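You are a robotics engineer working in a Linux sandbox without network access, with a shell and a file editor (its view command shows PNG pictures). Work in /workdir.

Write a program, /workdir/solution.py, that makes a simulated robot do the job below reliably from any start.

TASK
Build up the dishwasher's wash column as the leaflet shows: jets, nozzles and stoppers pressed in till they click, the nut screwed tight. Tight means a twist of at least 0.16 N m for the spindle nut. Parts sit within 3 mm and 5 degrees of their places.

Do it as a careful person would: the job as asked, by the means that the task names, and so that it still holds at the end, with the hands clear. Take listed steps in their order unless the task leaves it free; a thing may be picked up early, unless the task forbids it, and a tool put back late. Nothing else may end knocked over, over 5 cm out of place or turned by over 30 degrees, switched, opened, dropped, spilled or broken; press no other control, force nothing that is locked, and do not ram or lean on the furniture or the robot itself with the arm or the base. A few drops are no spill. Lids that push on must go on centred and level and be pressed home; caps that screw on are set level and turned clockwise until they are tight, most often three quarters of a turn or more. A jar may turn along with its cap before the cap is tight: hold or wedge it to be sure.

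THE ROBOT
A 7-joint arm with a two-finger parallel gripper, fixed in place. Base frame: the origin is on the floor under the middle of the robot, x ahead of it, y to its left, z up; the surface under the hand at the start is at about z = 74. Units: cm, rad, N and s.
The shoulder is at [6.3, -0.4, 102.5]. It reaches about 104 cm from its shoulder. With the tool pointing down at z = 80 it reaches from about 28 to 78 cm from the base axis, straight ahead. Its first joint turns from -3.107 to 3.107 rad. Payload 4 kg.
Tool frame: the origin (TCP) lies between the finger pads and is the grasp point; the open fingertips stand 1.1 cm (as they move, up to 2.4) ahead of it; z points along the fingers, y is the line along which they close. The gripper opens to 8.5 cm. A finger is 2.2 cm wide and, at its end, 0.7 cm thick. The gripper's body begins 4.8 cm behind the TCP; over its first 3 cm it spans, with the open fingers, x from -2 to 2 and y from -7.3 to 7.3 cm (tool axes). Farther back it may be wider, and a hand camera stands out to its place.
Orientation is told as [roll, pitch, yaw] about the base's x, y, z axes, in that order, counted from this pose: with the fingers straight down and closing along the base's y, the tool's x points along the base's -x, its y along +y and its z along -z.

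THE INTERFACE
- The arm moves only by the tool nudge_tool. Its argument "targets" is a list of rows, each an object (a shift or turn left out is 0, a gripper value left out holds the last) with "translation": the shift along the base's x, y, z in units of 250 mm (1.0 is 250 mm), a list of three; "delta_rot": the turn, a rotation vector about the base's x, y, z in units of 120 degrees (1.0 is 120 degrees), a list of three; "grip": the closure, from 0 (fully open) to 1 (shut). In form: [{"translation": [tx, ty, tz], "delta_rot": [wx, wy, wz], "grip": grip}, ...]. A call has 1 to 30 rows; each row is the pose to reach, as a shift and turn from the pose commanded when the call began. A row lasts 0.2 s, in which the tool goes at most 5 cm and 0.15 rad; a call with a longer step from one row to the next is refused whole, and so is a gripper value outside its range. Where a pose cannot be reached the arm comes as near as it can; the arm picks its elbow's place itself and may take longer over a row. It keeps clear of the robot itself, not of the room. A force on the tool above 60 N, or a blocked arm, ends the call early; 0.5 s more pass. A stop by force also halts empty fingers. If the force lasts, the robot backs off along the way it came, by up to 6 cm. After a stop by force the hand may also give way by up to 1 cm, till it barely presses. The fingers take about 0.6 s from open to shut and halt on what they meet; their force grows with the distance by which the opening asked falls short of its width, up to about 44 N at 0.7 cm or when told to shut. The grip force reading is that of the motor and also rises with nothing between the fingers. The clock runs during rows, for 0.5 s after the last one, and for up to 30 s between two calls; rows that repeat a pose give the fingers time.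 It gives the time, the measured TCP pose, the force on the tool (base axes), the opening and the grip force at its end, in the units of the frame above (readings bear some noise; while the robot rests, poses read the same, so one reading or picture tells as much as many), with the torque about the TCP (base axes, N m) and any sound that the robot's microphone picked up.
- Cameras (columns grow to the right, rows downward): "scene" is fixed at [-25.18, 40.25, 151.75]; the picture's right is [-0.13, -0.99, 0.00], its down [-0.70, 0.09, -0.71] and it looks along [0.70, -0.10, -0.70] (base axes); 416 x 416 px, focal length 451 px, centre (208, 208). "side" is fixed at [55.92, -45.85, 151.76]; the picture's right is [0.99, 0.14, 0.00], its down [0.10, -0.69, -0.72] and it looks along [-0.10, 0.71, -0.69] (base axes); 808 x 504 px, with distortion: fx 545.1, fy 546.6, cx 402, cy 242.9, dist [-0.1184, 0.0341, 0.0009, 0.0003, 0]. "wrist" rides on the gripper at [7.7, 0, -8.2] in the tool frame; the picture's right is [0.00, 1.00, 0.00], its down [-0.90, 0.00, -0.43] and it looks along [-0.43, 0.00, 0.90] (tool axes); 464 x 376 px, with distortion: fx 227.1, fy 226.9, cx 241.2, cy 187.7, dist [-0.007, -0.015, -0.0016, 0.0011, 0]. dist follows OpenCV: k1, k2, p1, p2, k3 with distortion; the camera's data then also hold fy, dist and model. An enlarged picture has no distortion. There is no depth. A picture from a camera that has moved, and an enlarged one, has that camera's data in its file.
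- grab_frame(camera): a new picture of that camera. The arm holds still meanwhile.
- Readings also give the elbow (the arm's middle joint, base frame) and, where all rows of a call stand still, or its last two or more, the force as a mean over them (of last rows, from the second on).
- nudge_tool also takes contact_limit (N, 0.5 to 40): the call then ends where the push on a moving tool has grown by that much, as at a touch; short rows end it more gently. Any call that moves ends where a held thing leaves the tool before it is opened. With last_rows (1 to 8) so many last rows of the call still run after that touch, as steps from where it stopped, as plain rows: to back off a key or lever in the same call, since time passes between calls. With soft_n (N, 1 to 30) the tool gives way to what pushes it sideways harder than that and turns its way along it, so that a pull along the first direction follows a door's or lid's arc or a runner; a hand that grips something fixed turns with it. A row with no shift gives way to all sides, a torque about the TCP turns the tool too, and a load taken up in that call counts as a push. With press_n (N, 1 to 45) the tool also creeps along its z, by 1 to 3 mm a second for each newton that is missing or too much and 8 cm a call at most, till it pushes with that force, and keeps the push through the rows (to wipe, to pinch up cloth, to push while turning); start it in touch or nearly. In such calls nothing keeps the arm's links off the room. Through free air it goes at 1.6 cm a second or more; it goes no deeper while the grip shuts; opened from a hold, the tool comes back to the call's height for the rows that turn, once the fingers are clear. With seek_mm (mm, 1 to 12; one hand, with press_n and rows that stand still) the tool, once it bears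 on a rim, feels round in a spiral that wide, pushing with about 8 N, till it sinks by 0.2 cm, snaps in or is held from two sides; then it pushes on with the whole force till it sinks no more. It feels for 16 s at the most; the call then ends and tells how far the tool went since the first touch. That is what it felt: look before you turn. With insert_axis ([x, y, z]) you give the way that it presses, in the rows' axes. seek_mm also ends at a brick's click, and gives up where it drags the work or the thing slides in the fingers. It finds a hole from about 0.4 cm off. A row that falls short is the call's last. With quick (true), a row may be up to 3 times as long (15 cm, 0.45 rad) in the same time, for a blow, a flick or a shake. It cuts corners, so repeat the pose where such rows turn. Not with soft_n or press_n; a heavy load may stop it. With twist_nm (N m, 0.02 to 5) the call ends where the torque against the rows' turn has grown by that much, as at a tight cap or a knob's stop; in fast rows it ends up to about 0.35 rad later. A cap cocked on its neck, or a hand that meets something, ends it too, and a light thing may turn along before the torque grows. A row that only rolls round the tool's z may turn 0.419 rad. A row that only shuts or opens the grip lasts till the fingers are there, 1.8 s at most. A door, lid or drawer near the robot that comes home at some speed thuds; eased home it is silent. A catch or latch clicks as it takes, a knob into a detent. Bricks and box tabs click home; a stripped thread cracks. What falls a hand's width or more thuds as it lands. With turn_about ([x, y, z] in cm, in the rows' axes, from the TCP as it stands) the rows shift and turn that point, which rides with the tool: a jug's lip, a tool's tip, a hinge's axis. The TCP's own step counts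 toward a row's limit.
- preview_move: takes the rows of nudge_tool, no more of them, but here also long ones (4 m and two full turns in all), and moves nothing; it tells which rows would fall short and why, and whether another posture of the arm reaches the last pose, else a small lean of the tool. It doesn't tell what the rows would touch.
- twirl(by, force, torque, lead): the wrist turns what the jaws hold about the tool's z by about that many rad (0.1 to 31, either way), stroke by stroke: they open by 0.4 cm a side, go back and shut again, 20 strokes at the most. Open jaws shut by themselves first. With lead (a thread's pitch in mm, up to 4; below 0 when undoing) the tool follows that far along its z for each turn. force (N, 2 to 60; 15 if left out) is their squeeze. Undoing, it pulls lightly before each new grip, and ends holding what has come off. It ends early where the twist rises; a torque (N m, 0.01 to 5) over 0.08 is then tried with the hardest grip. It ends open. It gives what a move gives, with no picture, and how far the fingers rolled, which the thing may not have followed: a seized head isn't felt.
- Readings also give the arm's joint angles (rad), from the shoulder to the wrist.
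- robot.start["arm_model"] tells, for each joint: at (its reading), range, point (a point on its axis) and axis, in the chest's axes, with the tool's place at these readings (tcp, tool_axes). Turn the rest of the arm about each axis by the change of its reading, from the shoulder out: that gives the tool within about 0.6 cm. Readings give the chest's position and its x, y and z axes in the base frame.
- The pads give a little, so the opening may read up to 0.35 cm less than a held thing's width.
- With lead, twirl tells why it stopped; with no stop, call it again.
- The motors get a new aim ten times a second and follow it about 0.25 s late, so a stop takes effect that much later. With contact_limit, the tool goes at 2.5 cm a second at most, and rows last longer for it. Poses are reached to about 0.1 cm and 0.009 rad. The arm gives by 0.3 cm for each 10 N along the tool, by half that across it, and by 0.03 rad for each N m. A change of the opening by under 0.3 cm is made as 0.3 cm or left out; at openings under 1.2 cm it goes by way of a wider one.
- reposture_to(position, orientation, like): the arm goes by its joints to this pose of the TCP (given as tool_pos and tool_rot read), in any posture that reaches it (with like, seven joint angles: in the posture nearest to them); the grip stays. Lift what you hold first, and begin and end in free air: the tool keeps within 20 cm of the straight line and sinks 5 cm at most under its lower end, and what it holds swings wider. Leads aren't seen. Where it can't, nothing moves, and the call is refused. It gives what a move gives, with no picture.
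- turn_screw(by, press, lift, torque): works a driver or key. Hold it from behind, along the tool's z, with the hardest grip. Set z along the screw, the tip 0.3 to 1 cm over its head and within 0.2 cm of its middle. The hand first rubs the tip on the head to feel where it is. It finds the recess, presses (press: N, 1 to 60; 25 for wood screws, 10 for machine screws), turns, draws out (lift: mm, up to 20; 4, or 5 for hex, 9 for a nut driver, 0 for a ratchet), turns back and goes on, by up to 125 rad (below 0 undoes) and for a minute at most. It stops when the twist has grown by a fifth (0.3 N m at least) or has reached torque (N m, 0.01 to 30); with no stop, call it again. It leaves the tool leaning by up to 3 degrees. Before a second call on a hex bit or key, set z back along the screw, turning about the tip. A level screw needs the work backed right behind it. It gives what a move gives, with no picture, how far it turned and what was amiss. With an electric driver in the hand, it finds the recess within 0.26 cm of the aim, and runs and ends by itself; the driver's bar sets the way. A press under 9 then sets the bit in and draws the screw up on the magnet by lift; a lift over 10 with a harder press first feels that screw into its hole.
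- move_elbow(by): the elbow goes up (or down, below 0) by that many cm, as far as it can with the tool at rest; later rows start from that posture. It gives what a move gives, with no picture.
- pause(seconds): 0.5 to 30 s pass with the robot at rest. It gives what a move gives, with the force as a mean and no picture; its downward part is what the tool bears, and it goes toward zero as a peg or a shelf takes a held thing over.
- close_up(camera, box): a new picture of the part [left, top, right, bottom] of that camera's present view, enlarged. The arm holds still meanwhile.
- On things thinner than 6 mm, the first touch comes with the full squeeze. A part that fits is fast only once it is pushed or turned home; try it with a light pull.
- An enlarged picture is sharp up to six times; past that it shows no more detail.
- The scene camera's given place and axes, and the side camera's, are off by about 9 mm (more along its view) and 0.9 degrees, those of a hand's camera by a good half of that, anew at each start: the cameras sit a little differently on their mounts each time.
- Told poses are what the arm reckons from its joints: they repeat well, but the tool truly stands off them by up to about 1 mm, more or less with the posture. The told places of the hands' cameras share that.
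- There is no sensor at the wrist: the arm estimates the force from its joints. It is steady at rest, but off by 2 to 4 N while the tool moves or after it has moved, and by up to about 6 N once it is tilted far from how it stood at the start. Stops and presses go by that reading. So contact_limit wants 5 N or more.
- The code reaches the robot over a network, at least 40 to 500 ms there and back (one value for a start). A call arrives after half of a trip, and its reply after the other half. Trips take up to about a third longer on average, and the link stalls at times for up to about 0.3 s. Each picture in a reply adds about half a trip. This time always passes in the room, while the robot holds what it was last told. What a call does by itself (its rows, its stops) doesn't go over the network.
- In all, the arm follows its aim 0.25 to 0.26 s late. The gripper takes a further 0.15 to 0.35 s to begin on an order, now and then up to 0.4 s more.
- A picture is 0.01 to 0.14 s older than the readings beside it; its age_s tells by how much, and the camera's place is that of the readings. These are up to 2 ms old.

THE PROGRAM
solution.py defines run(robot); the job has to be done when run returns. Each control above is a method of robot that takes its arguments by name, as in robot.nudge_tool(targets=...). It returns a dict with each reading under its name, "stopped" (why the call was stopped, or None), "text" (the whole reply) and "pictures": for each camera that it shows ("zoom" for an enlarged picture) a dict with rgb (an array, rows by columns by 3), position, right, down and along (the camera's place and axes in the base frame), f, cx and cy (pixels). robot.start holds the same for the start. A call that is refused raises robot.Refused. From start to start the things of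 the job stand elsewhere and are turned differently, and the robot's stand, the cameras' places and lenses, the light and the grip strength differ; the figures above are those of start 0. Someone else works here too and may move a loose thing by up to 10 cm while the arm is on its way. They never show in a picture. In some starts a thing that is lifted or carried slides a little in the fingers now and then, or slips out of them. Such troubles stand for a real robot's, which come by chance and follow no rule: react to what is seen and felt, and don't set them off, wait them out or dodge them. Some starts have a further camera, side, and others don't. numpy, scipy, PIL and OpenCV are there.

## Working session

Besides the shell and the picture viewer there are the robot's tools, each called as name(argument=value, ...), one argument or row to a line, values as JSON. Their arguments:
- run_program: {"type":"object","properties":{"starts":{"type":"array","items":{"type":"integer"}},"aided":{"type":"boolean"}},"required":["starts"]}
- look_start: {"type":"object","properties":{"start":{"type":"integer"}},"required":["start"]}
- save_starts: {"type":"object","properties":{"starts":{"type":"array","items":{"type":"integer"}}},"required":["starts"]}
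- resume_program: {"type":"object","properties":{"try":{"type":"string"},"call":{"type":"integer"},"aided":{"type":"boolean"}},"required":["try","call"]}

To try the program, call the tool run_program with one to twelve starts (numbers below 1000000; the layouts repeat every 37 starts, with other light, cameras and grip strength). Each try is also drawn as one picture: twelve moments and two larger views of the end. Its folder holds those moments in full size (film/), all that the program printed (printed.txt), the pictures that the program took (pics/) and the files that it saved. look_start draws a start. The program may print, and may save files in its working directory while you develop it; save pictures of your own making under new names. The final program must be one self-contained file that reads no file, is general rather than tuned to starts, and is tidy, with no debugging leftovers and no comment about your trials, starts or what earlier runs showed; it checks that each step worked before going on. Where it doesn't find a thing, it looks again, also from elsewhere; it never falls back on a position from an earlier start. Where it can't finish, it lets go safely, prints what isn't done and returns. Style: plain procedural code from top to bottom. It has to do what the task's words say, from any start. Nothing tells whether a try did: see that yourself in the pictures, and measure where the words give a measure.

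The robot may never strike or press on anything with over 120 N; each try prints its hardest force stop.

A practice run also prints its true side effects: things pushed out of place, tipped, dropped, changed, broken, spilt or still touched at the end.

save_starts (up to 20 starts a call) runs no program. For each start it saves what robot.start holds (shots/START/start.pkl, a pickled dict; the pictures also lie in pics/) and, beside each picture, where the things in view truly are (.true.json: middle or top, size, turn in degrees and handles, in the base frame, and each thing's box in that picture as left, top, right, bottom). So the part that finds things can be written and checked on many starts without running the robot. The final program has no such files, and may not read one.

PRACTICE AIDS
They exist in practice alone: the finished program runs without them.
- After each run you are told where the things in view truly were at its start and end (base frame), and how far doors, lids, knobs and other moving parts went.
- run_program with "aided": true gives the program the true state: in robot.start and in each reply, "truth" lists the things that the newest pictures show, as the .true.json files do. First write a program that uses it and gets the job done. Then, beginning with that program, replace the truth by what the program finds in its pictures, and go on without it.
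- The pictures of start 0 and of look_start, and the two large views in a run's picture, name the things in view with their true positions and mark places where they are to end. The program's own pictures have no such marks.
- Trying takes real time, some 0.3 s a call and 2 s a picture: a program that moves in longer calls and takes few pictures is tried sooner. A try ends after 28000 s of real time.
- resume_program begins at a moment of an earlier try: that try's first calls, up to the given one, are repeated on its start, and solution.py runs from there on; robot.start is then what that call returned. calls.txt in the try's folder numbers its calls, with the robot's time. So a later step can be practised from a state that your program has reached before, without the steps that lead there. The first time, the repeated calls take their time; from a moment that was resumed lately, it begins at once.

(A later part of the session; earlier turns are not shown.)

```bash
cd /workdir/dev; cat j_grasp.py
```

```text
# ---------------------------------------------------------------- planning

def mounted(kind):
    return [thing for thing in state['things'] if thing['kind'] == kind and thing.get('mounted')]


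def loose(kind):
    return [thing for thing in state['things'] if thing['kind'] == kind and not thing.get('mounted')]


def on_spindle(kind):
    return kind in (*TWO_SIDED, *ARM)


def proper_yaw(kind):
    return bearing(state['column']['rot'][:, 0]) + (np.pi / 2 if kind == 'rinse arm' else 0)


def seats(kind):
    """The free places for a part of this kind, each told as the part would be once it is mounted there."""
    base = mounted(PLUGS[kind][0])[0] if kind in PLUGS else state['column']
    if kind in PLUGS:
        spots = [(side * x, 0, 0) for x in PLUGS[kind][1] for side in (-1, 1)]
    elif on_spindle(kind):
        stack = sum(len(mounted(other)) * thickness for other, thickness in THICKNESS.items())
        spots = [(0, 0, BOSS_HEIGHT + stack + (ARM[kind]['depth'] if kind in ARM else 0))]
    else:
        spots = [(*BUNG_WELL, 0)] if kind == 'bung' else [(*well, -WELL_DEPTH) for well in CUP_WELLS]
    places = [dict(kind=kind, pos=base['pos'] + base['rot'] @ spot, rot=turned(proper_yaw(kind) * UP), mounted=base, spot=np.array(spot, float)) for spot in spots]
    return [place for place in places if all(np.linalg.norm(place['pos'] - other['pos']) > 1 for other in mounted(kind))]


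def riders(arm):
    return [thing for thing in state['things'] if thing.get('mounted') is arm]


def turn_arm_model(arm, yaw):
    """Notes that a mounted arm, with what is pressed into it, stands at this yaw."""
    arm['rot'] = turned(yaw * UP)
    for plug in riders(arm):
        plug['pos'] = arm['pos'] + arm['rot'] @ plug['spot']


def contacts(part, for_seat):
    """Ways for the pads to meet a part: the hand's heading, the width between them, and the points at which they touch."""
    kind, axis = part['kind'], part['rot'][:, 2]
    radius, low, high = HOLD[kind][:3]
    line = part['pos'] + np.outer(np.linspace(low, high, 7)[1:-1], axis)
    if kind in ARM:
        return [(bearing(side * part['rot'][:, 0]), 2 * radius, line + x * part['rot'][:, 0]) for side in (-1, 1) for x in (0, -3.5, 3.5, -7, 7)]
    if abs(axis[2]) > 0.98:
        return [(heading, 2 * radius, line) for heading in np.arange(24) * np.pi / 12]
    ways, corners = [(bearing(side * axis), 2 * radius, line) for side in (-1, 1)], np.vstack(solids_of(part))
    for heading in [] if for_seat else bearing(axis) + np.arange(48) * np.pi / 24:
        across = corners @ flat(heading + np.pi / 2)
        ends = np.array([corners[across < across.min() + 0.03].mean(0), corners[across > across.max() - 0.03].mean(0)])
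        if abs(np.sin(heading - bearing(axis))) > 0.1 and np.ptp(across) > 0.88 * np.linalg.norm(ends[1] - ends[0]):
            ways.append((heading, np.ptp(across), ends))
    return ways


def in_hand(part, pos, rot, width):
    """The part in the frame of a hand at this pose. The pads set it straight if it lies nearly square to them."""
    held = dict(kind=part['kind'], pos=(part['pos'] - pos) @ rot, rot=rot.T @ part['rot'], width=width)
    if abs(held['rot'][1, 2]) < (0.65 if part['kind'] in ARM else 0.21):
        centre, axis, across = centre_of(held) * [1, 0, 1], unit(held['rot'][:, 2] * [1, 0, 1]), np.array([0.0, 1.0, 0.0])
        held['rot'] = np.stack([np.cross(across, axis), across, axis], 1)
        held['pos'] = held['pos'] + centre - centre_of(held)
    return held


def upright_lean(held):
    """The hand's lean at which the held part stands upright."""
    return np.arctan2(held['rot'][0, 2], -held['rot'][2, 2])


def finger_points(width, opening, lean):
    return np.vstack([underside(width, lean)[0], underside(opening, lean)[0]])


def effort(pos, rot):
    return max(strain(pos, rot), strain(pos + 6 * UP, rot))


def grips(part, for_seat):
    """Ways to take a part, best first. With for_seat, the pads leave free the end that goes into its seat.

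    An upright part that is cornered may be held by the pads' edges, a little short of its middle.
    """
    kind, things, grid = part['kind'], others(part), window(centre_of(part), 12 if part['kind'] in ARM else 8, 0.05)
    fine, coarse = height_map(grid, things), room_map(things, 0.8)
    maps = [(gap, cv2.dilate(fine, disc(grid, margin)), cost) for gap, margin, cost in ((0.7, 0.35, 0), (0.4, 0.2, 0.15), (0.22, 0.1, 0.4))]
    short = 0.36 * HOLD[kind][0] if part.get('cornered') and kind not in ARM and abs(part['rot'][2, 2]) > 0.98 else 0
    slides, lifts, found = np.arange(-12 - round(10 * short), 13 + round(10 * short)) * 0.1, np.arange(40) * 0.1, []
    for heading, width, line in contacts(part, for_seat):
        tip = tip_reach(width)
        for lean in np.radians([-30, -20, -15, -10, -5, 0, 10, 20, 30, 45, 60] if len(line) > 2 else [-15, 0, 20, 40]):
            rot = attitude(heading, lean)
            start = line.mean(0) - tip * rot[:, 2]
            held, load = in_hand(part, start, rot, width), effort(start, rot)
            if load >= 1 or for_seat and not can_stand(held):
                continue
            doubt = sum(np.linalg.norm(turn_between(rot, tried)) < 0.3 for tried in part.get('tried', []))
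            body = 0.5 - headroom(state['room'], coarse, underside(width + 1.4, lean)[1] @ rot.T + start)
            corners = lattice([-PAD_HALF_WIDTH, PAD_HALF_WIDTH], [0], [tip - 3.75, tip]) @ rot.T
            for gap, heights, cost in maps:
                starts = start + np.outer(slides, flat(heading))
                floor = -headroom(grid, heights, finger_points(width, width + 2 * gap, lean) @ rot.T + starts[:, None])
                poses = starts[:, None] + (np.maximum(floor + 0.05, body)[:, None] + lifts)[..., None] * UP
                x, _, z = np.moveaxis((line - poses[:, :, None]) @ rot, -1, 0)
                overlap = PAD_HALF_WIDTH - np.abs(x)
                depth = np.clip(np.minimum(tip - z, np.maximum(overlap, np.minimum(overlap + short, 0.1))), -0.1, 0.7)
                depth = depth.mean(-1) if len(line) > 2 else 0.5 * depth.min(-1) + 0.2 * depth.max(-1)
                costs = np.interp(depth, [0.07, 0.08, 0.15, 0.35, 0.7], [99, 3, 1.6, 0.5, 0]) + 0.15 * np.abs(x.mean(-1)) + 0.03 * np.abs(tip - 1.1 - z.mean(-1))
                if for_seat:
                    spare = ((poses[:, :, None] + corners - part['pos']) @ part['rot'][:, 2]).min(-1) - HOLD[kind][3]
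                    costs += np.interp(spare, [-0.41, -0.4, -0.01, 0, 0.15], [99, 1.1, 0.8, 0.25, 0]) + 99 * (kind == 'nut') * (np.abs(x.mean(-1)) > 0.05)
                best = np.unravel_index(costs.argmin(), costs.shape)
                if costs[best] < 9:
                    found.append(dict(part=part, pos=poses[best], rot=rot, opening=width + 2 * gap, held=in_hand(part, poses[best], rot, width),
                                      floor=starts[best[0], 2] + floor[best[0]],
                                      cost=costs[best] + cost + 0.8 * doubt + 0.6 * load ** 2 + 0.5 * abs(lean) + 0.1 * apart(line.mean(0), centre_of(part))))
    return sorted(found, key=lambda grip: grip['cost'])


def can_stand(held):
    """Whether the hand can lean so that the held part stands upright; for the nut it must not lean at all."""
    lean = upright_lean(held)
    return abs(held['rot'][1, 2]) < 0.1 and (abs(lean) < 0.06 if held['kind'] == 'nut' else -0.75 < lean < 1.55)


def seat_maps(kind):
    """The free seats for a kind, each with the height maps that the fingers and the rest of the hand have to clear there."""
    things = [thing for thing in state['things'] if not (on_spindle(kind) and thing['kind'] == 'spindle')]
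    coarse, found = room_map(things, 0.6), []
    for seat in seats(kind):
        grid = window(seat['pos'], 12 if kind in ARM else 8, 0.1)
        found.append((seat, grid, cv2.dilate(height_map(grid, things), disc(grid, 0.2)), coarse))
    return found


def sag(seat):
    """How far a seat sinks under a push, since the arms rock on the spindle."""
    return ARM[PLUGS[seat['kind']][0]]['rock'] * abs(seat['spot'][0]) if seat['kind'] in PLUGS else 0.0


def seating(held, maps):
    """The best way to put the held part on a free seat, or None. It tells the hand's attitude, and how far short of the seat it has to stop."""
    kind, lean, found = held['kind'], upright_lean(held), []
    fingers, body = finger_points(held['width'], held['width'] + 0.8, lean), underside(held['width'] + 0.8, lean)[1]
    for seat, grid, fine, coarse in maps if can_stand(held) else []:
        for heading in proper_yaw(kind) + np.arange(0, 2 * np.pi, np.pi if kind in ARM else np.pi / 18):
            rot = attitude(heading, lean)
            pos = seat['pos'] - rot @ held['pos']
            load = max(effort(pos, rot), strain(pos + (10 if on_spindle(kind) else 3) * UP, rot))
            if load >= 1:
                continue
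            room = headroom(state['room'], coarse, body @ rot.T + pos) - sag(seat) - 0.2
            short = max(0, -room, -headroom(grid, fine, fingers @ rot.T + pos))
            if on_spindle(kind) and abs(held['pos'][0]) < 3:
                short = max(short, state['column']['pos'][2] + SPINDLE_HEIGHT - pos[2] - 4.4 * np.cos(lean))
            if short <= HOLD[kind][4] and not (kind in PLUGS and room < 0):
                turn = abs(wrap(heading - azimuth(pos)))
                found.append(dict(seat=seat, rot=rot, short=short, cost=0.8 * load ** 2 + 0.1 * short + 0.15 * max(0, 2 - room) + 0.05 * turn))
    return min(found, key=lambda way: way['cost'], default=None)


def pressing(part, width=0):
    """The hand's place, told from a mounted part's, and its attitude for pressing on the part with the fingertips."""
    heights, top, found = room_map(state['things'], 0.6), max(z for _, z in PROFILE[part['kind']]) * UP, []
    for lean in (0, -0.2, 0.2, 0.4, 0.6):
        for heading in np.arange(18) * np.pi / 9:
            rot = attitude(heading, lean)
            offset = top - rot @ [-np.sign(lean), 0, tip_reach(width)]
            room = headroom(state['room'], heights, underside(width, lean)[1] @ rot.T + part['pos'] + offset) - sag(part)
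            load = effort(part['pos'] + offset, rot)
            found.append((load ** 2 + 2 * abs(lean) + 9 * (load >= 1 or room < 0.2), offset, rot))
    return min(found, key=lambda way: way[0])[1:]


def shoving(part):
    """How to push a part out of a tight corner with the shut fingertips: the hand's first and last place and its attitude, or None."""
    centre, corners, found = centre_of(part), np.vstack(solids_of(part)), []
    grid, coarse, (fingers, body) = window(centre, 10, 0.05), room_map(others(part), 0.8), underside(0, 0)
    fine, top = cv2.dilate(height_map(grid, others(part)), disc(grid, 0.15)), corners[:, 2].max() + tip_reach(0)
    clear = cv2.distanceTransform(np.uint8(fine < corners[:, 2].min() + 0.25), cv2.DIST_L2, 5) * grid['cell']
    for angle in np.arange(24) * np.pi / 12:
        way, steps = flat(angle), np.arange(-0.5, 3.1, 0.25)
        room = value_at(grid, clear, centre + np.outer(steps[2:], way))
        if (room < np.minimum(np.maximum.accumulate(room), 1.6) - 0.1).any() or room[-1] < room[0] + 0.4:
            continue
        for rot in (attitude(angle + quarter * np.pi / 2) for quarter in range(4)):
            track = centre + np.outer(steps + ((corners - centre) @ way).min() - PAD_HALF_WIDTH, way)
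            track[:, 2] += max(0.1 - headroom(grid, fine, fingers @ rot.T + track[:, None]).min(),
                               0.5 - headroom(state['room'], coarse, body @ rot.T + track[:, None]).min())
            bite, load = top - track[0, 2], max(effort(track[0], rot), effort(track[-1], rot))
            if bite > 0.3 and load < 1:
                merit = 2 * room.clip(0, 3).mean() + 2 * min(bite, 1) - load + 0.3 * way @ unit(state['column']['pos'] - centre)
                found.append((merit, track[0], track[-1], rot))
    return max(found, key=lambda way: way[0])[1:] if found and part['kind'] not in ARM else None


def parking_places():
    """Clear places on the trays' floors, the handiest first."""
    room, level = state['room'], state['table'] + TRAY_FLOOR
    clear = cv2.distanceTransform(np.uint8(np.abs(room_map(state['things'], 0) - level) < 0.1), cv2.DIST_L2, 5) * room['cell']
    y, x = np.indices(room['size']) * room['cell'] + (room['corner'] - SHOULDER[:2])[::-1, None, None]
    score = np.where(clear > 2, np.minimum(clear, 4.2) + 10 - np.maximum(np.abs(np.hypot(x, y) - 52), 8) / 6 + 0.01 * clear, 0).astype(np.float32)
    return [place for place, _ in peaks(score, room, level, 0, 3)][:4]


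def parking(held, places, heights):
    """The best way to lay the held part down so that it can be taken better: upright, or else a plug on its side."""
    kind, found = held['kind'], []
    corners = np.vstack(solids_of(held))
    for lean in np.r_[np.radians([-25, -10, 0, 15, 30, 45, 60]), np.clip(upright_lean(held), -0.45, 1.05)]:
        fingers, body = finger_points(held['width'], held['width'] + 1.0, lean), underside(held['width'] + 1.0, lean)[1]
        for place in places:
            for heading in azimuth(place) + np.arange(-5, 6) * 0.5:
                rot = attitude(heading, lean)
                pos = place - rot @ centre_of(held)
                pos[2] = place[2] - (corners @ rot[2]).min()
                drop = max(0, place[2] - pos[2] - (fingers @ rot[2]).min(), 0.5 - headroom(state['room'], heights, body @ rot.T + pos))
                axis, load = rot @ held['rot'][:, 2], effort(pos, rot)
                tilt = np.arccos(np.clip(abs(axis[2]) if kind in TWO_SIDED else axis[2], -1, 1))
                lying = abs(tilt - np.pi / 2) + (tilt > TIPS_BACK) + 0.3 * max(0, abs(wrap(bearing(axis) - azimuth(place))) - 0.8)
                miss = min(4 * tilt + 0.1, lying) if kind in COLOURED else min(tilt, lying + 1)
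                if load < 1 and drop < 0.8:
                    found.append(dict(pos=pos + drop * UP, rot=rot, cost=2 * miss + drop + 0.6 * load ** 2 + 0.3 * abs(lean)
                                      + 0.01 * apart(place, state['pos']) + 0.02 * max(0, apart(place, SHOULDER) - 58)))
    return min(found, key=lambda way: way['cost'], default=None)


def swing_path(arm, yaw):
    """The hand's poses for turning a mounted arm to this yaw by one of its ends, or None if it cannot be done."""
    now, kind, found = bearing(arm['rot'][:, 0]), arm['kind'], []
    heights, width = room_map(others(arm, *riders(arm)), 0.8), ARM[kind]['width']
    hand = np.vstack(underside(width + 1.6, 0))
    angles = np.linspace(now, now + wrap(yaw - now) + np.copysign(FINGER_PLAY, wrap(yaw - now)), int(abs(wrap(yaw - now)) / 0.06) + 2)
    if any(headroom(state['room'], state['clutter'], arm['pos'] + np.outer([-17, -13, 13, 17], flat(angle))) < 2.5 for angle in angles):
        return None
    for end in (0, np.pi):
        for facing in (0, np.pi):
            path = [(arm['pos'] + (ARM[kind]['length'] / 2 - 4) * flat(angle + end) + (tip_reach(width) - 0.8 * ARM[kind]['depth']) * UP,
                     attitude(angle + end + facing)) for angle in angles]
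            load = max(effort(*pose) for pose in path)
            if load < 1 and all(headroom(state['room'], heights, hand @ rot.T + pos) > 0.3 for pos, rot in path):
                found.append((load, path))
    return min(found, key=lambda way: way[0], default=(0, None))[1]


def best_grip(parts, for_seat, dearest):
    """The best grip on one of these parts, either to mount it or to lay it down elsewhere; None if there is none."""
    options = sorted((grip for part in parts for grip in grips(part, for_seat) if grip['cost'] < dearest), key=lambda grip: grip['cost'])
    best, least = None, np.inf
    if options:
        maps, places, heights = seat_maps(parts[0]['kind']), parking_places(), room_map(state['things'], 0.8)
        leans = [round(lean_of(grip['rot']), 2) for grip in options]
        varied = [grip for index, grip in enumerate(options) if index < 20 or leans[:index].count(leans[index]) < 5]
        for grip in options[:60] if for_seat else varied:
            way = grip['cost'] < least - 0.3 and (seating(grip['held'], maps) if for_seat else parking(grip['held'], places, heights))
            if way and grip['cost'] + way['cost'] < least:
                best, least = dict(grip, way=way, for_seat=for_seat), grip['cost'] + way['cost']
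    return best


def plan(kind):
    """How to go on with a kind of part: a grip, and the arm that has to be swung first, if any, with its new yaw.

    A sure grip that leads to the seat comes first, then laying a part down where it is better to take, then any grip.
    """
    arms = [arm for name in ARM for arm in mounted(name)][::-1]
    awkward = [part for part in loose(kind) if not part.get('parked') and kind not in ARM]
    for parts, for_seat, dearest in ((loose(kind), True, 1.45), (awkward, False, 2.0), (loose(kind), True, 9), (loose(kind), False, 9)):
        grip = best_grip(parts, for_seat, dearest)
        if grip:
            return grip, None, None
        for turn in np.radians([30, -30, 60, -60, 90, -90]) if parts else []:
            for arm in arms:
                now = bearing(arm['rot'][:, 0])
                if swing_path(arm, now + turn):
                    turn_arm_model(arm, now + turn)
                    grip = best_grip(parts, for_seat, dearest)
                    turn_arm_model(arm, now)
                    if grip:
                        return grip, arm, now + turn
    return None, None, None
```

```bash
cd /workdir/dev; cat k_work.py m_run.py
```

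```text
# ---------------------------------------------------------------- looking after things

def screened_by(things, pos, rot):
    """A test for fit: which points of a thing at this pose lie under or behind these parts."""
    def hidden(view, points):
        rays, found = unit(points @ rot.T + pos - view['pos']), np.zeros(len(points), bool)
        for thing in things:
            if thing['kind'] in ARM:
                arm = ARM[thing['kind']]
                for z in thing['pos'][2] - [0, arm['depth']]:
                    local = (view['pos'] + rays * (z - view['pos'][2]) / rays[:, 2:] - thing['pos']) @ thing['rot']
                    found |= (np.abs(local[:, :2]) < [arm['length'] / 2 + 0.1, arm['width'] / 2 + 0.1]).all(1)
            else:
                found |= np.linalg.norm(np.cross(rays, centre_of(thing) - view['pos']), axis=1) < HOLD[thing['kind']][0] + 0.45
        return found

    return hidden


def carried():
    """The held part in the base frame."""
    held = state['held']
    return dict(held, pos=state['pos'] + state['rot'] @ held['pos'], rot=state['rot'] @ held['rot'])


def plugs_seen(arm, view, yaw):
    """How many of an arm's plugs a view shows where they would be at this yaw."""
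    spots = [(plug['kind'], project(view, arm['pos'] + turned(yaw * UP) @ plug['spot'] + 0.8 * UP)) for plug in riders(arm)]
    return sum(colour_mask(sample(view['smooth'], pixel[None, None]), kind).item() for kind, pixel in spots if in_picture(view, pixel))


def refit_arm(arm, view, yaws):
    """A mounted arm's pose as a view shows it, tried from these yaws, and the share of its outline that is seen."""
    covers = [thing for thing in state['things'] if thing.get('mounted') and thing['pos'][2] > arm['pos'][2] - 0.1 and thing is not arm]
    now, trials = bearing(arm['rot'][:, 0]), []
    for yaw in yaws:
        turn_arm_model(arm, yaw)
        hidden = screened_by(covers + ([carried()] if state['held'] else []), arm['pos'], arm['rot'])
        trials.append(fit([view], arm['kind'], arm['pos'], arm['rot'], [0.06, 0.06, 0.03, 0.004, 0.004, 0.1], (8, 5, 3, 2, 2), hidden=hidden))
    turn_arm_model(arm, now)
    return max(trials, key=lambda trial: trial[2] + 0.15 * plugs_seen(arm, view, bearing(trial[1][:, 0])))


def turn_to(arm, yaw):
    """The least turn that lays an arm along this yaw."""
    return wrap(2 * (yaw - bearing(arm['rot'][:, 0]))) / 2


def sight_arms():
    """Looks at the mounted arms from above and notes how they are turned. Only its plugs can tell an arm's ends apart."""
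    arms = mounted('rinse arm') + mounted('wash arm')
    view = look_at(arms[0]['pos'], 24)
    if not view:
        raise Setback('the arms cannot be looked at')
    for arm in arms:
        edges, turns = outline(arm['kind'], None), np.radians(np.arange(-180, 180))
        yaws = bearing(arm['rot'][:, 0]) + turns
        scores = np.tile([best_shift(view, placed(edges, arm['pos'], turned(yaw * UP)), 2)[1] for yaw in yaws[:180]], 2)
        scores += [0.1 * plugs_seen(arm, view, yaw) - 0.003 * abs(turn) for yaw, turn in zip(yaws, turns)]
        tops = [index for index in np.argsort(-scores) if scores[index] == scores.take(range(index - 2, index + 3), mode='wrap').max()]
        _, rot, share = refit_arm(arm, view, yaws[tops[:6]])
        if share < 0.3 and arm is arms[0]:
            raise Setback(f'the {arm["kind"]} is not seen on the spindle')
        yaw = bearing(arm['rot'][:, 0]) + turn_to(arm, bearing((rot if share > 0.3 else arms[0]['rot'])[:, 0]))
        turn_arm_model(arm, yaw + np.pi * (plugs_seen(arm, view, yaw + np.pi) > plugs_seen(arm, view, yaw) + 0.6))


def swing(arm, yaw):
    """Turns a mounted arm to a yaw, with one of its ends between the fingers."""
    sight_arms()
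    path, width = swing_path(arm, yaw), ARM[arm['kind']]['width']
    if not path:
        raise Setback(f'the {arm["kind"]} cannot be turned')
    pos, rot = path[0]
    travel(pos + 4 * UP, rot, width + 1.6)
    expect(move(pos, step=0.5, contact_limit=8))
    set_width(width + 0.15)
    if not follow(path[1:], contact_limit=14)['stopped']:
        settle(*path[-1])
    turn_arm_model(arm, bearing(arm['rot'][:, 0]) + heading_of(state['rot']) - heading_of(rot))
    set_width(width + 1.6)
    shift(4 * UP)
    sight_arms()


def align_arms():
    """Turns the mounted arms to lie along and across the base. Returns whether they do."""
    arms = mounted('wash arm') + mounted('rinse arm')
    for _ in range(12):
        sight_arms()
        crooked = [arm for arm in arms if abs(turn_to(arm, proper_yaw(arm['kind']))) > 0.011]
        if not crooked:
            return True
        arm, other = crooked[0], arms[crooked[0] is arms[0]]
        turn = turn_to(arm, proper_yaw(arm['kind']))
        aside = turn_to(other, bearing(arm['rot'][:, 0]) + np.clip(turn / 2, -0.4, 0.4) + np.pi / 2)
        options = [(arm, turn), (arm, turn - np.copysign(np.pi, turn))] + [(other, aside)] * int(abs(aside) > 0.1) + [(arm, turn / 2), (arm, turn / 4)]
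        for which, angle in options:
            if swing_path(which, bearing(which['rot'][:, 0]) + angle):
                swing(which, bearing(which['rot'][:, 0]) + angle)
                break
    return False


def lose(part):
    """Notes that a part is no longer where it was thought to be."""
    state['things'] = others(part)
    state['last seen'].append((part['kind'], centre_of(part)))


def search_near(kind, place):
    """Looks for a lost part round the place where it was last seen, and then on its seat if that lies there."""
    count, place = missing(kind), np.r_[place[:2], min(place[2], state['table'] + 1) if apart(place, state['column']['pos']) > 12 else place[2]]
    for span in (14, 30):
        view = look_at(place, span) if missing(kind) == count else None
        for fallen in (False, True):
            if view and missing(kind) == count:
                find_in([view], kind, fallen, tries=2)
    found = examine(kind, place, 0.0, []) if missing(kind) == count and kind not in ARM else None
    state['things'] += [found] if found else []
    for seat in seats(kind) if missing(kind) == count and kind not in (*PLUGS, 'nut') else []:
        if apart(seat['pos'], place) < 4 and (push_into_well(seat) if kind in IN_WELLS else sits(seat)):
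            state['things'].append(seat)


def search(kind):
    """Looks all over the table for a part of this kind, if none is at hand."""
    for radius, spread, tries in ((58, 1.04, 4), (44, 1.3, 7), (52, 1.43, 12)):
        if not loose(kind):
            views = survey(azimuth(state['column']['pos']), spread, radius)
            for fallen in (False, True):
                find_in(views, kind, fallen, tries)
            map_clutter()
    if not loose(kind):
        raise Unfinished(f'no {kind} is to be found')


# ---------------------------------------------------------------- taking and laying down

def at_height(part, height, view):
    """The part, slid along the view's line of sight till its centre is at this height. One picture tells distance poorly."""
    sight = centre_of(part) - view['pos']
    return dict(part, pos=part['pos'] + sight * (height - centre_of(part)[2]) / sight[2])


def refit_loose(part, reach):
    """A part as a picture from here shows it near its known place, or None if it doesn't lie there like that."""
    kind, view = part['kind'], picture_of(centre_of(part), 18 if part['kind'] in ARM else 8)
    offset = match(view, kind, part['pos'], part['rot'], reach)[0]
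    pos, rot, share = fit([view], kind, part['pos'], part['rot'], [reach, reach, 0.2, 0.01, 0.01, 0.1], (7, 5, 3, 2, 2), shifts=[offset])
    return at_height(dict(part, pos=pos, rot=rot), centre_of(part)[2], view) if share > 0.45 else None


def sight_held():
    """The held part as a picture shows it in the base frame, the share of its outline that is seen, and the picture.

    A slight turn in the fingers is believed only where the outline is clear. A cup may have swung far about its rim.
    """
    def fitted(pos, rot, turn, reach):
        shifts = [match(view, kind, pos, rot, reach)[0]] if reach else None
        return fit([view], kind, pos, rot, [0.3, 0.05, 0.3, 0.002, turn, 0.002], (7, 5, 3, 2, 2), state['rot'], shifts)

    part = carried()
    kind, view = part['kind'], picture_of(centre_of(part), 12 if part['kind'] in ARM else 3.5 + 1.5 * HOLD[part['kind']][0])
    part['pos'] = state['pos'] + state['rot'] @ (state['as seen'] or state['held'])['pos']
    for turn in (0.1, 0.002):
        near, far = (fitted(part['pos'], part['rot'], turn, reach) for reach in (0, 1.2))
        pos, rot, share = far if far[2] > near[2] + 0.05 else near
        if share > 0.7 or np.linalg.norm(turn_between(part['rot'], rot)) > 0.12:
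            break
    if kind == 'cup' and share < 0.5:
        rim, rots = 3 * part['rot'][:, 2], [turned(angle * state['rot'][:, 1]) @ part['rot'] for angle in np.linspace(-0.5, 0.5, 13)]
        swung = max((fitted(part['pos'] + rim - 3 * rot[:, 2], rot, 0.1, 0.4) for rot in rots), key=lambda trial: trial[2])
        pos, rot, share = swung if swung[2] > share + 0.12 else (pos, rot, share)
    return dict(part, pos=pos, rot=rot), share, view


def in_fingers(part):
    return in_hand(part, state['pos'], state['rot'], part['width'])


def touch_down(grip, pos):
    """Lowers the open fingers till they touch the ground. Returns by how much that is higher than was thought."""
    ground = pos[2] + grip['floor'] - grip['pos'][2] + (tip_reach(grip['opening']) - tip_reach(grip['held']['width'])) * abs(grip['rot'][2, 2])
    expect(move(np.r_[pos[:2], ground + 0.4], step=0.5, contact_limit=8))
    touched = shift(-0.75 * UP, step=0.08, contact_limit=5)['stopped']
    if state['pos'][2] > ground + (0.28 if grip['for_seat'] else 0.55):
        raise Setback('a finger met something')
    return state['pos'][2] - ground if touched else 0.0


def take(grip):
    """Picks a part up. It is looked at once more from just above, and again when the fingers have shut."""
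    part, rot, width = grip['part'], grip['rot'], grip['held']['width']
    part.update(tried=part.get('tried', []) + [rot], parked=part.get('parked') and not part.get('tried'))
    travel(grip['pos'] + 3.5 * UP, rot, grip['opening'])
    seen = refit_loose(part, 1.0)
    if not seen:
        lose(part)
        raise Setback(f'the {part["kind"]} is not where it was')
    moved, turn = centre_of(seen) - centre_of(part), turn_between(part['rot'], seen['rot'])[2]
    part.update(seen)
    if np.linalg.norm(moved) > 0.4 or abs(turn) > 0.1:
        part['tried'].pop()
        raise Setback(f'the {part["kind"]} has moved')
    pos = centre_of(part) + turned(turn * UP) @ (grip['pos'] + moved - centre_of(part))
    rot = turned(turn * UP) @ rot
    settle(pos + 3 * UP, rot)
    if grip['pos'][2] - grip['floor'] < 0.12:
        rise = touch_down(grip, pos)
        pos, part['pos'] = pos + rise * UP, part['pos'] + (rise if grip['for_seat'] else min(rise, 0.2)) * UP
    else:
        expect(move(pos, step=0.5, contact_limit=8))
    settle(pos, rot)
    set_width(0)
    if not (width - 0.45 if grip['for_seat'] else 0.5 * width) < state['width'] < width + 0.4:
        set_width(grip['opening'])
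        lose(part)
        raise Setback(f'the fingers missed the {part["kind"]}')
    state['things'], state['held'] = others(part), in_hand(part, state['pos'], state['rot'], state['width'] + 0.1)
    if grip['for_seat']:
        seen, _, view = sight_held()
        state['held'], state['as seen'] = in_fingers(at_height(seen, centre_of(part)[2], view)), in_fingers(seen)
    expect(shift(3 * UP, step=1.5))


def check_width():
    if state['width'] < state['held']['width'] - 0.5:
        raise Setback(f'the {state["held"]["kind"]} has left the fingers')


def check_hold():
    """Makes sure by a picture that the held part sits in the fingers as before; if it does not, notes how it sits now."""
    seen, share, _ = sight_held()
    now, before = in_fingers(seen), state['as seen']
    slide, sight = centre_of(now) - centre_of(before), unit(centre_of(before) - CAMERA)
    if np.linalg.norm(slide - 0.7 * (slide @ sight) * sight) > 0.1 or abs(upright_lean(now) - upright_lean(before)) > 0.08:
        state['held'] = dict(now, pos=now['pos'] + centre_of(state['held']) - centre_of(before))
        state['as seen'] = now if share > 0.3 else None
        raise Setback(f'the {now["kind"]} has slid in the fingers')


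def let_go(rise=3.5):
    """Opens the fingers a little and lifts them. Returns the part as it was let go."""
    part = carried()
    set_width(part['width'] + 0.9)
    state['held'] = state['as seen'] = None
    shift(rise * UP, step=2)
    return dict(kind=part['kind'], pos=part['pos'], rot=part['rot'])


def shove(part, start, end, rot):
    """Pushes a part out into the open with the shut fingertips."""
    travel(start + 3 * UP, rot, 0)
    lose(part)
    expect(move(start, step=0.3, contact_limit=6))
    shift(end - start, step=0.2, contact_limit=8)
    shift(3 * UP)


def park():
    """Lays the held part down on a clear place, and looks at how it has come to rest."""
    way = parking(state['held'], parking_places(), room_map(state['things'], 0.8))
    if not way:
        raise Unfinished(f'there is no place to lay the {state["held"]["kind"]} down')
    travel(way['pos'] + 2 * UP, way['rot'])
    shift(-2.5 * UP, step=0.2, contact_limit=5)
    shift(0.1 * UP)
    part = let_go()
    found = examine(part['kind'], centre_of(part), bearing(part['rot'][:, 0]), [])
    if found:
        state['things'].append(dict(found, parked=True))
    else:
        lose(part)


# ---------------------------------------------------------------- mounting

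def mouth(seat):
    """How far over its seat a part begins to go in."""
    kind = seat['kind']
    if on_spindle(kind):
        return state['column']['pos'][2] + SPINDLE_HEIGHT - seat['pos'][2] + (ARM[kind]['depth'] if kind in ARM else 0)
    return -PROFILE[kind][0][1] if kind in PLUGS else WELL_DEPTH


def sight_hole(seat):
    """Where a hole of a mounted arm is, seen in a picture from here, so that the errors of hand and camera drop out."""
    arm = seat['mounted']
    turns = np.array([0, -0.15, 0.15, -0.3, 0.3, -0.5, 0.5, -0.75, 0.75, -1.0, 1.0]) / abs(seat['spot'][0])
    pos, rot, share = refit_arm(arm, picture_of(seat['pos'], 13), bearing(arm['rot'][:, 0]) + turns)
    hole = pos + rot @ seat['spot']
    if share < (0.35 if apart(hole, arm['pos'] + arm['rot'] @ seat['spot']) < 0.3 else 0.6):
        sight_arms()
        raise Setback(f'the {arm["kind"]} has turned')
    turn_arm_model(arm, bearing(rot[:, 0]))
    seat['pos'] = arm['pos'] + arm['rot'] @ seat['spot']
    return hole


def feel_in(way):
    """Lowers the held part into its well or onto the spindle, and feels round where it meets a rim or the spindle's shoulder.

    That would tilt a cup in the fingers, so a cup is only lifted and tried a little aside. Returns the hand's position with
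    the part on its seat, or None if it has not gone in.
    """
    seat, rot, kind = way['seat'], way['rot'], way['seat']['kind']
    over = seat['pos'] - rot @ state['held']['pos'] + (mouth(seat) + 1.5) * UP
    inside = way['short'] + 0.45 if kind == 'cup' else mouth(seat) - (0.18 if kind == 'nut' else 0.8)
    enough = min(inside, way['short'] + {'bung': 0.35, 'nut': np.inf}.get(kind, 1.5))
    travel(over, rot)
    for ahead, aside in ((0, 0), (-0.2, 0), (0.2, 0), (0, 0.25), (0, -0.25), (-0.45, 0), (0.45, 0)):
        check_hold()
        pos = seat['pos'] - rot @ state['held']['pos'] + ahead * flat(heading_of(rot)) + aside * rot[:, 1]
        settle(pos + (mouth(seat) + 0.5) * UP, rot)
        if not shift(-min(1.5, mouth(seat)) * UP, step=0.2, contact_limit=7)['stopped']:
            move(pos + (way['short'] or -0.6) * UP, step=0.5, contact_limit=7)
        for spiral in (3, 2):
            if state['pos'][2] > pos[2] + enough and kind != 'cup':
                act('nudge_tool', targets=[{}] * 2, press_n=8, seek_mm=spiral, insert_axis=[0, 0, -1])
        check_width()
        if state['pos'][2] < pos[2] + inside:
            return pos
        move(np.r_[state['pos'][:2], over[2]], rot)
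    return None


def bear_on(seat, offsets):
    """Moves the hand by these offsets while it pushes on an arm. Returns how high it would stand if the arm did not give."""
    pos, rot = state['aim']
    expect(follow([(pos + offset, rot) for offset in offsets]))
    state['aim'] = pos + offsets[-1], rot
    return state['pos'][2] + ARM[seat['mounted']['kind']]['give'] * seat['spot'][0] ** 2 * state['reply']['force'][2]


def slide_in(way):
    """Sets the held plug down short of its hole, and draws it along the arm till it drops in.

    The push keeps the arm from spinning away. Returns the hand's position with the plug on its seat, or None.
    """
    seat, rot = way['seat'], way['rot']
    over = seat['pos'] - rot @ state['held']['pos'] + (mouth(seat) + 1.5) * UP
    travel(over, rot)
    for aside in (0, 0, 0.15, -0.15, 0.3, -0.3):
        check_hold()
        pos = sight_hole(seat) - rot @ state['held']['pos']
        outward = unit(seat['mounted']['rot'] @ seat['spot'])
        start = pos - 0.5 * outward + aside * np.cross(UP, outward)
        settle(start + (mouth(seat) + 0.5) * UP, rot)
        if move(start + (mouth(seat) - sag(seat) - 0.7) * UP, step=0.2, contact_limit=6)['stopped']:
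            before, past = bear_on(seat, [-0.12 * UP, -0.25 * UP]), (pos - state['pos']) @ outward
            draw = [(past + 0.45) * share * outward for share in np.arange(1, 8) / 7]
            after = bear_on(seat, draw + [(past + back) * outward - depth * UP for back, depth in ((0.45, 0.1), (0.4, 0.2), (0.25, 0.25), (0.1, 0.25))])
            check_width()
            if 'snap' in state['heard'] or after < before - 0.15:
                return pos
        shift(1.5 * UP, step=0.3)
        move(np.r_[state['pos'][:2], over[2]], rot)
    return None


def press():
    """Pushes straight down, harder and harder, till a plug clicks home. Returns whether it did."""
    pos, rot = state['aim']
    for depth in np.arange(0.8, 3.7, 0.35):
        if 'snap' in state['heard'] or state['reply']['force'][2] > 36 or move(pos - depth * UP, rot, step=0.2)['stopped']:
            break
        state['aim'] = pos - depth * UP, rot
    return 'snap' in state['heard']


def sits(seat, reach=0.3, slant=0.09):
    """Whether a picture from here, or else one from above, shows a part upright on this seat, and not stuck higher up in a well."""
    def fitted(view, lift, shifts):
        def sunk(_, points):
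            return seat['pos'][2] + lift + points[:, 2] < state['column']['pos'][2]

        return fit([view], kind, seat['pos'] + lift * UP, seat['rot'], [0.08, 0.08, 0.3, 0.05, 0.05, 0.05], (9, 7, 5, 3, 2), shifts=shifts, hidden=sunk)

    kind = seat['kind']
    for look in (picture_of, look_at):
        view = look(centre_of(seat), 20 if kind in ARM else 8)
        if view:
            trials = [fitted(view, lift, shifts) for lift in ((0, 1) if kind in IN_WELLS else (0,))
                      for shifts in (None, [match(view, kind, seat['pos'] + lift * UP, seat['rot'], 0.4)[0]])]
            least = max([0.35] + [share for pos, _, share in trials[2:] if pos[2] > seat['pos'][2] + 0.6])
            if any(share > least and np.linalg.norm(pos - seat['pos']) < reach and rot[2, 2] > np.cos(slant) for pos, rot, share in trials):
                return True
    return False


def press_with_fingertips(plug):
    """Presses a plug home that was left standing in its hole."""
    sight_arms()
    offset, rot = pressing(plug)
    travel(plug['pos'] + offset + 2 * UP, rot, 0)
    top = sight_hole(plug) + offset
    if not sits(plug, 0.7, 0.3):
        lose(plug)
        return
    travel(top + UP, rot, 0)
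    settle(top + UP, rot)
    shift(-2.7 * UP, step=0.2, contact_limit=7)
    plug['standing'] = not press()
    move(top + 0.3 * UP, rot, step=0.3)
    shift(3 * UP)


def push_into_well(seat):
    """Pushes a part down in its well with the fingertips. Returns whether its top is felt where it should be."""
    width = 3.3 if seat['kind'] == 'cup' else 0
    offset, rot = pressing(seat, width)
    travel(seat['pos'] + offset + 3.5 * UP, rot, width)
    touched = shift(-4.6 * UP, step=0.2, contact_limit=12)['stopped']
    height = (state['pos'] - seat['pos'] - offset)[2]
    shift(3 * UP)
    return touched and abs(height) < 0.2


def tighten(seat):
    """Screws the nut down till the twist has risen twice running. The hand starts with the nut between its fingers."""
    level, rises = state['held']['pos'][2], 0
    state['held'] = state['as seen'] = None
    for _ in range(14):
        stopped = act('twirl', by=2 * np.pi, force=25, torque=NUT_TWIST, lead=NUT_PITCH)['stopped']
        rises = rises + 1 if stopped and 'torque' in stopped else 0
        if rises == 2:
            break
        settle(np.r_[seat['pos'][:2], max(state['pos'][2], seat['pos'][2] + level)], attitude(heading_of(state['rot'])))
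    set_width(5)
    shift(4 * UP)
    return rises == 2 and sits(seat)


def put_on_seat(way):
    """Mounts the held part, and notes it as mounted once that is checked."""
    seat, kind = way['seat'], way['seat']['kind']
    state['heard'] = ''
    pos = slide_in(way) if kind in PLUGS else feel_in(way)
    if pos is None:
        park()
        return
    if kind == 'nut':
        done = tighten(seat)
    elif kind in PLUGS:
        seat['standing'], done = not press(), True
        move(pos + way['short'] * UP, way['rot'], step=0.25)
        let_go()
    else:
        shift(0.1 * UP)
        let_go()
        done = sits(seat) or kind in IN_WELLS and push_into_well(seat)
    if done:
        state['things'].append(seat)
    else:
        lose(seat)
    if done and kind in ARM:
        sight_arms()


def regain():
    """After a setback: notes whether the part is still held, and lifts the hand clear."""
    if state['held'] and state['width'] < state['held']['width'] - 0.5:
        lose(carried())
        state['held'] = state['as seen'] = None
    shift(3 * UP, step=1.5)
    if state.pop('fell short', False):
        straighten_arm()


def trim_clutter(part):
    """Narrows the things round a part a little on the map, on which they stand wider than they are."""
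    room, near = state['room'], np.zeros(state['room']['size'], np.uint8)
    cv2.circle(near, np.int32(cells_of(room, centre_of(part))).tolist(), int(8 / room['cell']), 1, cv2.FILLED)
    state['clutter'] = np.where(near, cv2.erode(state['clutter'], disc(room, room['cell'])), state['clutter'])


def fetch(kind):
    """Takes a part of this kind, or first makes room for that by swinging an arm aside or by pushing the part into the open."""
    search(kind)
    part = loose(kind)[0]
    for _ in range(4):
        grip, arm, yaw = plan(kind)
        if grip:
            return swing(arm, yaw) if arm else take(grip)
        push = shoving(part)
        if push:
            return shove(part, *push)
        part['cornered'] = True
        trim_clutter(part)
    raise Unfinished(f'the {kind} lies where the hand cannot take it')


def mount(kind):
    """Finds a part of this kind, and keeps at it till it is mounted."""
    count, setbacks = len(mounted(kind)), 0
    for _ in range(40):
        standing = [plug for plug in mounted(kind) if plug.get('standing')]
        try:
            if standing:
                press_with_fingertips(standing[0])
            elif len(mounted(kind)) > count:
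                return
            elif state['last seen']:
                search_near(*state['last seen'].pop())
            elif not state['held']:
                setbacks = 0
                fetch(kind)
            elif state['as seen'] and setbacks < 3 and (way := seating(state['held'], seat_maps(kind))):
                put_on_seat(way)
            else:
                park()
        except Setback:
            setbacks += 1
            regain()
    raise Unfinished(f'the {kind} could not be mounted')


# ---------------------------------------------------------------- the job

def get_bearings():
    """Finds the column, calibrates the hand's camera on it, and finds the trays and the parts."""
    scene = act('grab_frame', camera='scene')['pictures']['scene']
    middle = scene['position'] + scene['along'] * (state['table'] - scene['position'][2]) / scene['along'][2]
    note_lens(act('grab_frame', camera='wrist')['pictures']['wrist'])
    if abs(state['reply']['joint angles'][2]) > 0.3:
        straighten_arm()
    move(np.r_[state['pos'][:2], max(state['pos'][2], state['table'] + 36)])
    edges = outline('column', None)
    for radius in (58, 48, 53):
        views = survey(azimuth(middle), 1.04, radius)
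        finds = spot(views, window(middle, 44, 0.4), edges[edges[:, 2] == 0], state['table'] + BLOCK[2], np.radians(np.arange(0, 360, 4)), 0.35, 5)
        column = finds and dict(kind='column', pos=finds[0][1], rot=turned(finds[0][2] * UP))
        if column:
            trios = [stereo_views(azimuth(column['pos']) + turn) for turn in (-0.6, 0, 0.6)]
            if calibrate(column, views):
                break
    else:
        raise Unfinished('the base is not to be found')
    state.update(column=column, things=[column, dict(column, kind='spindle')])
    views = [corrected(view, state['camera error']) for view in views]
    state['points'] = np.vstack([stereo_points([corrected(view, state['camera error']) for view in trio]) for trio in trios])
    for kind in TRAY:
        tray = find_tray(views, kind)
        state['things'] += [tray] if tray else []
    map_clutter()
    for kind in COUNT:
        find_in(views, kind)
        map_clutter()


def persist(step):
    """Does a step, and takes it up anew after a setback."""
    for _ in range(3):
        try:
            return step()
        except Setback as setback:
            trouble = setback
            regain()
    raise Unfinished(str(trouble))


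def build():
    persist(get_bearings)
    for kind in LEAFLET:
        mount(kind)
    if not persist(align_arms):
        raise Unfinished('the arms are not in line with the base')


def withdraw():
    """Lays down what the hand holds, and lifts it clear."""
    if state['held']:
        try:
            persist(park)
        except Unfinished:
            shift(-30 * UP, step=0.4, contact_limit=7)
            let_go()
    move(np.r_[state['pos'][:2], max(state['pos'][2], state['table'] + 25)], contact_limit=15)


def prepare(robot):
    state.update({'robot': robot, 'offset': np.zeros(3), 'equations': np.diag([1, 1, 0.3, 0.3, 0.3, 0]), 'camera error': np.zeros(6),
                  'heard': '', 'table': 74.0, 'room': window(SHOULDER, 110, 0.4), 'things': [], 'last seen': [], 'held': None, 'as seen': None})
    state['clutter'] = np.full(state['room']['size'], state['table'] + 20, np.float32)
    take_readings(robot.start)


def run(robot):
    prepare(robot)
    try:
        build()
        print('The wash column is built up.')
    except (Unfinished, Setback) as trouble:
        left = {kind: COUNT[kind] - sum(not part.get('standing') for part in mounted(kind)) for kind in LEAFLET}
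        print(f'Not done: {trouble}. Still to be mounted:', ', '.join(f'{count} x {kind}' for kind, count in left.items() if count) or 'nothing')
    withdraw()
```

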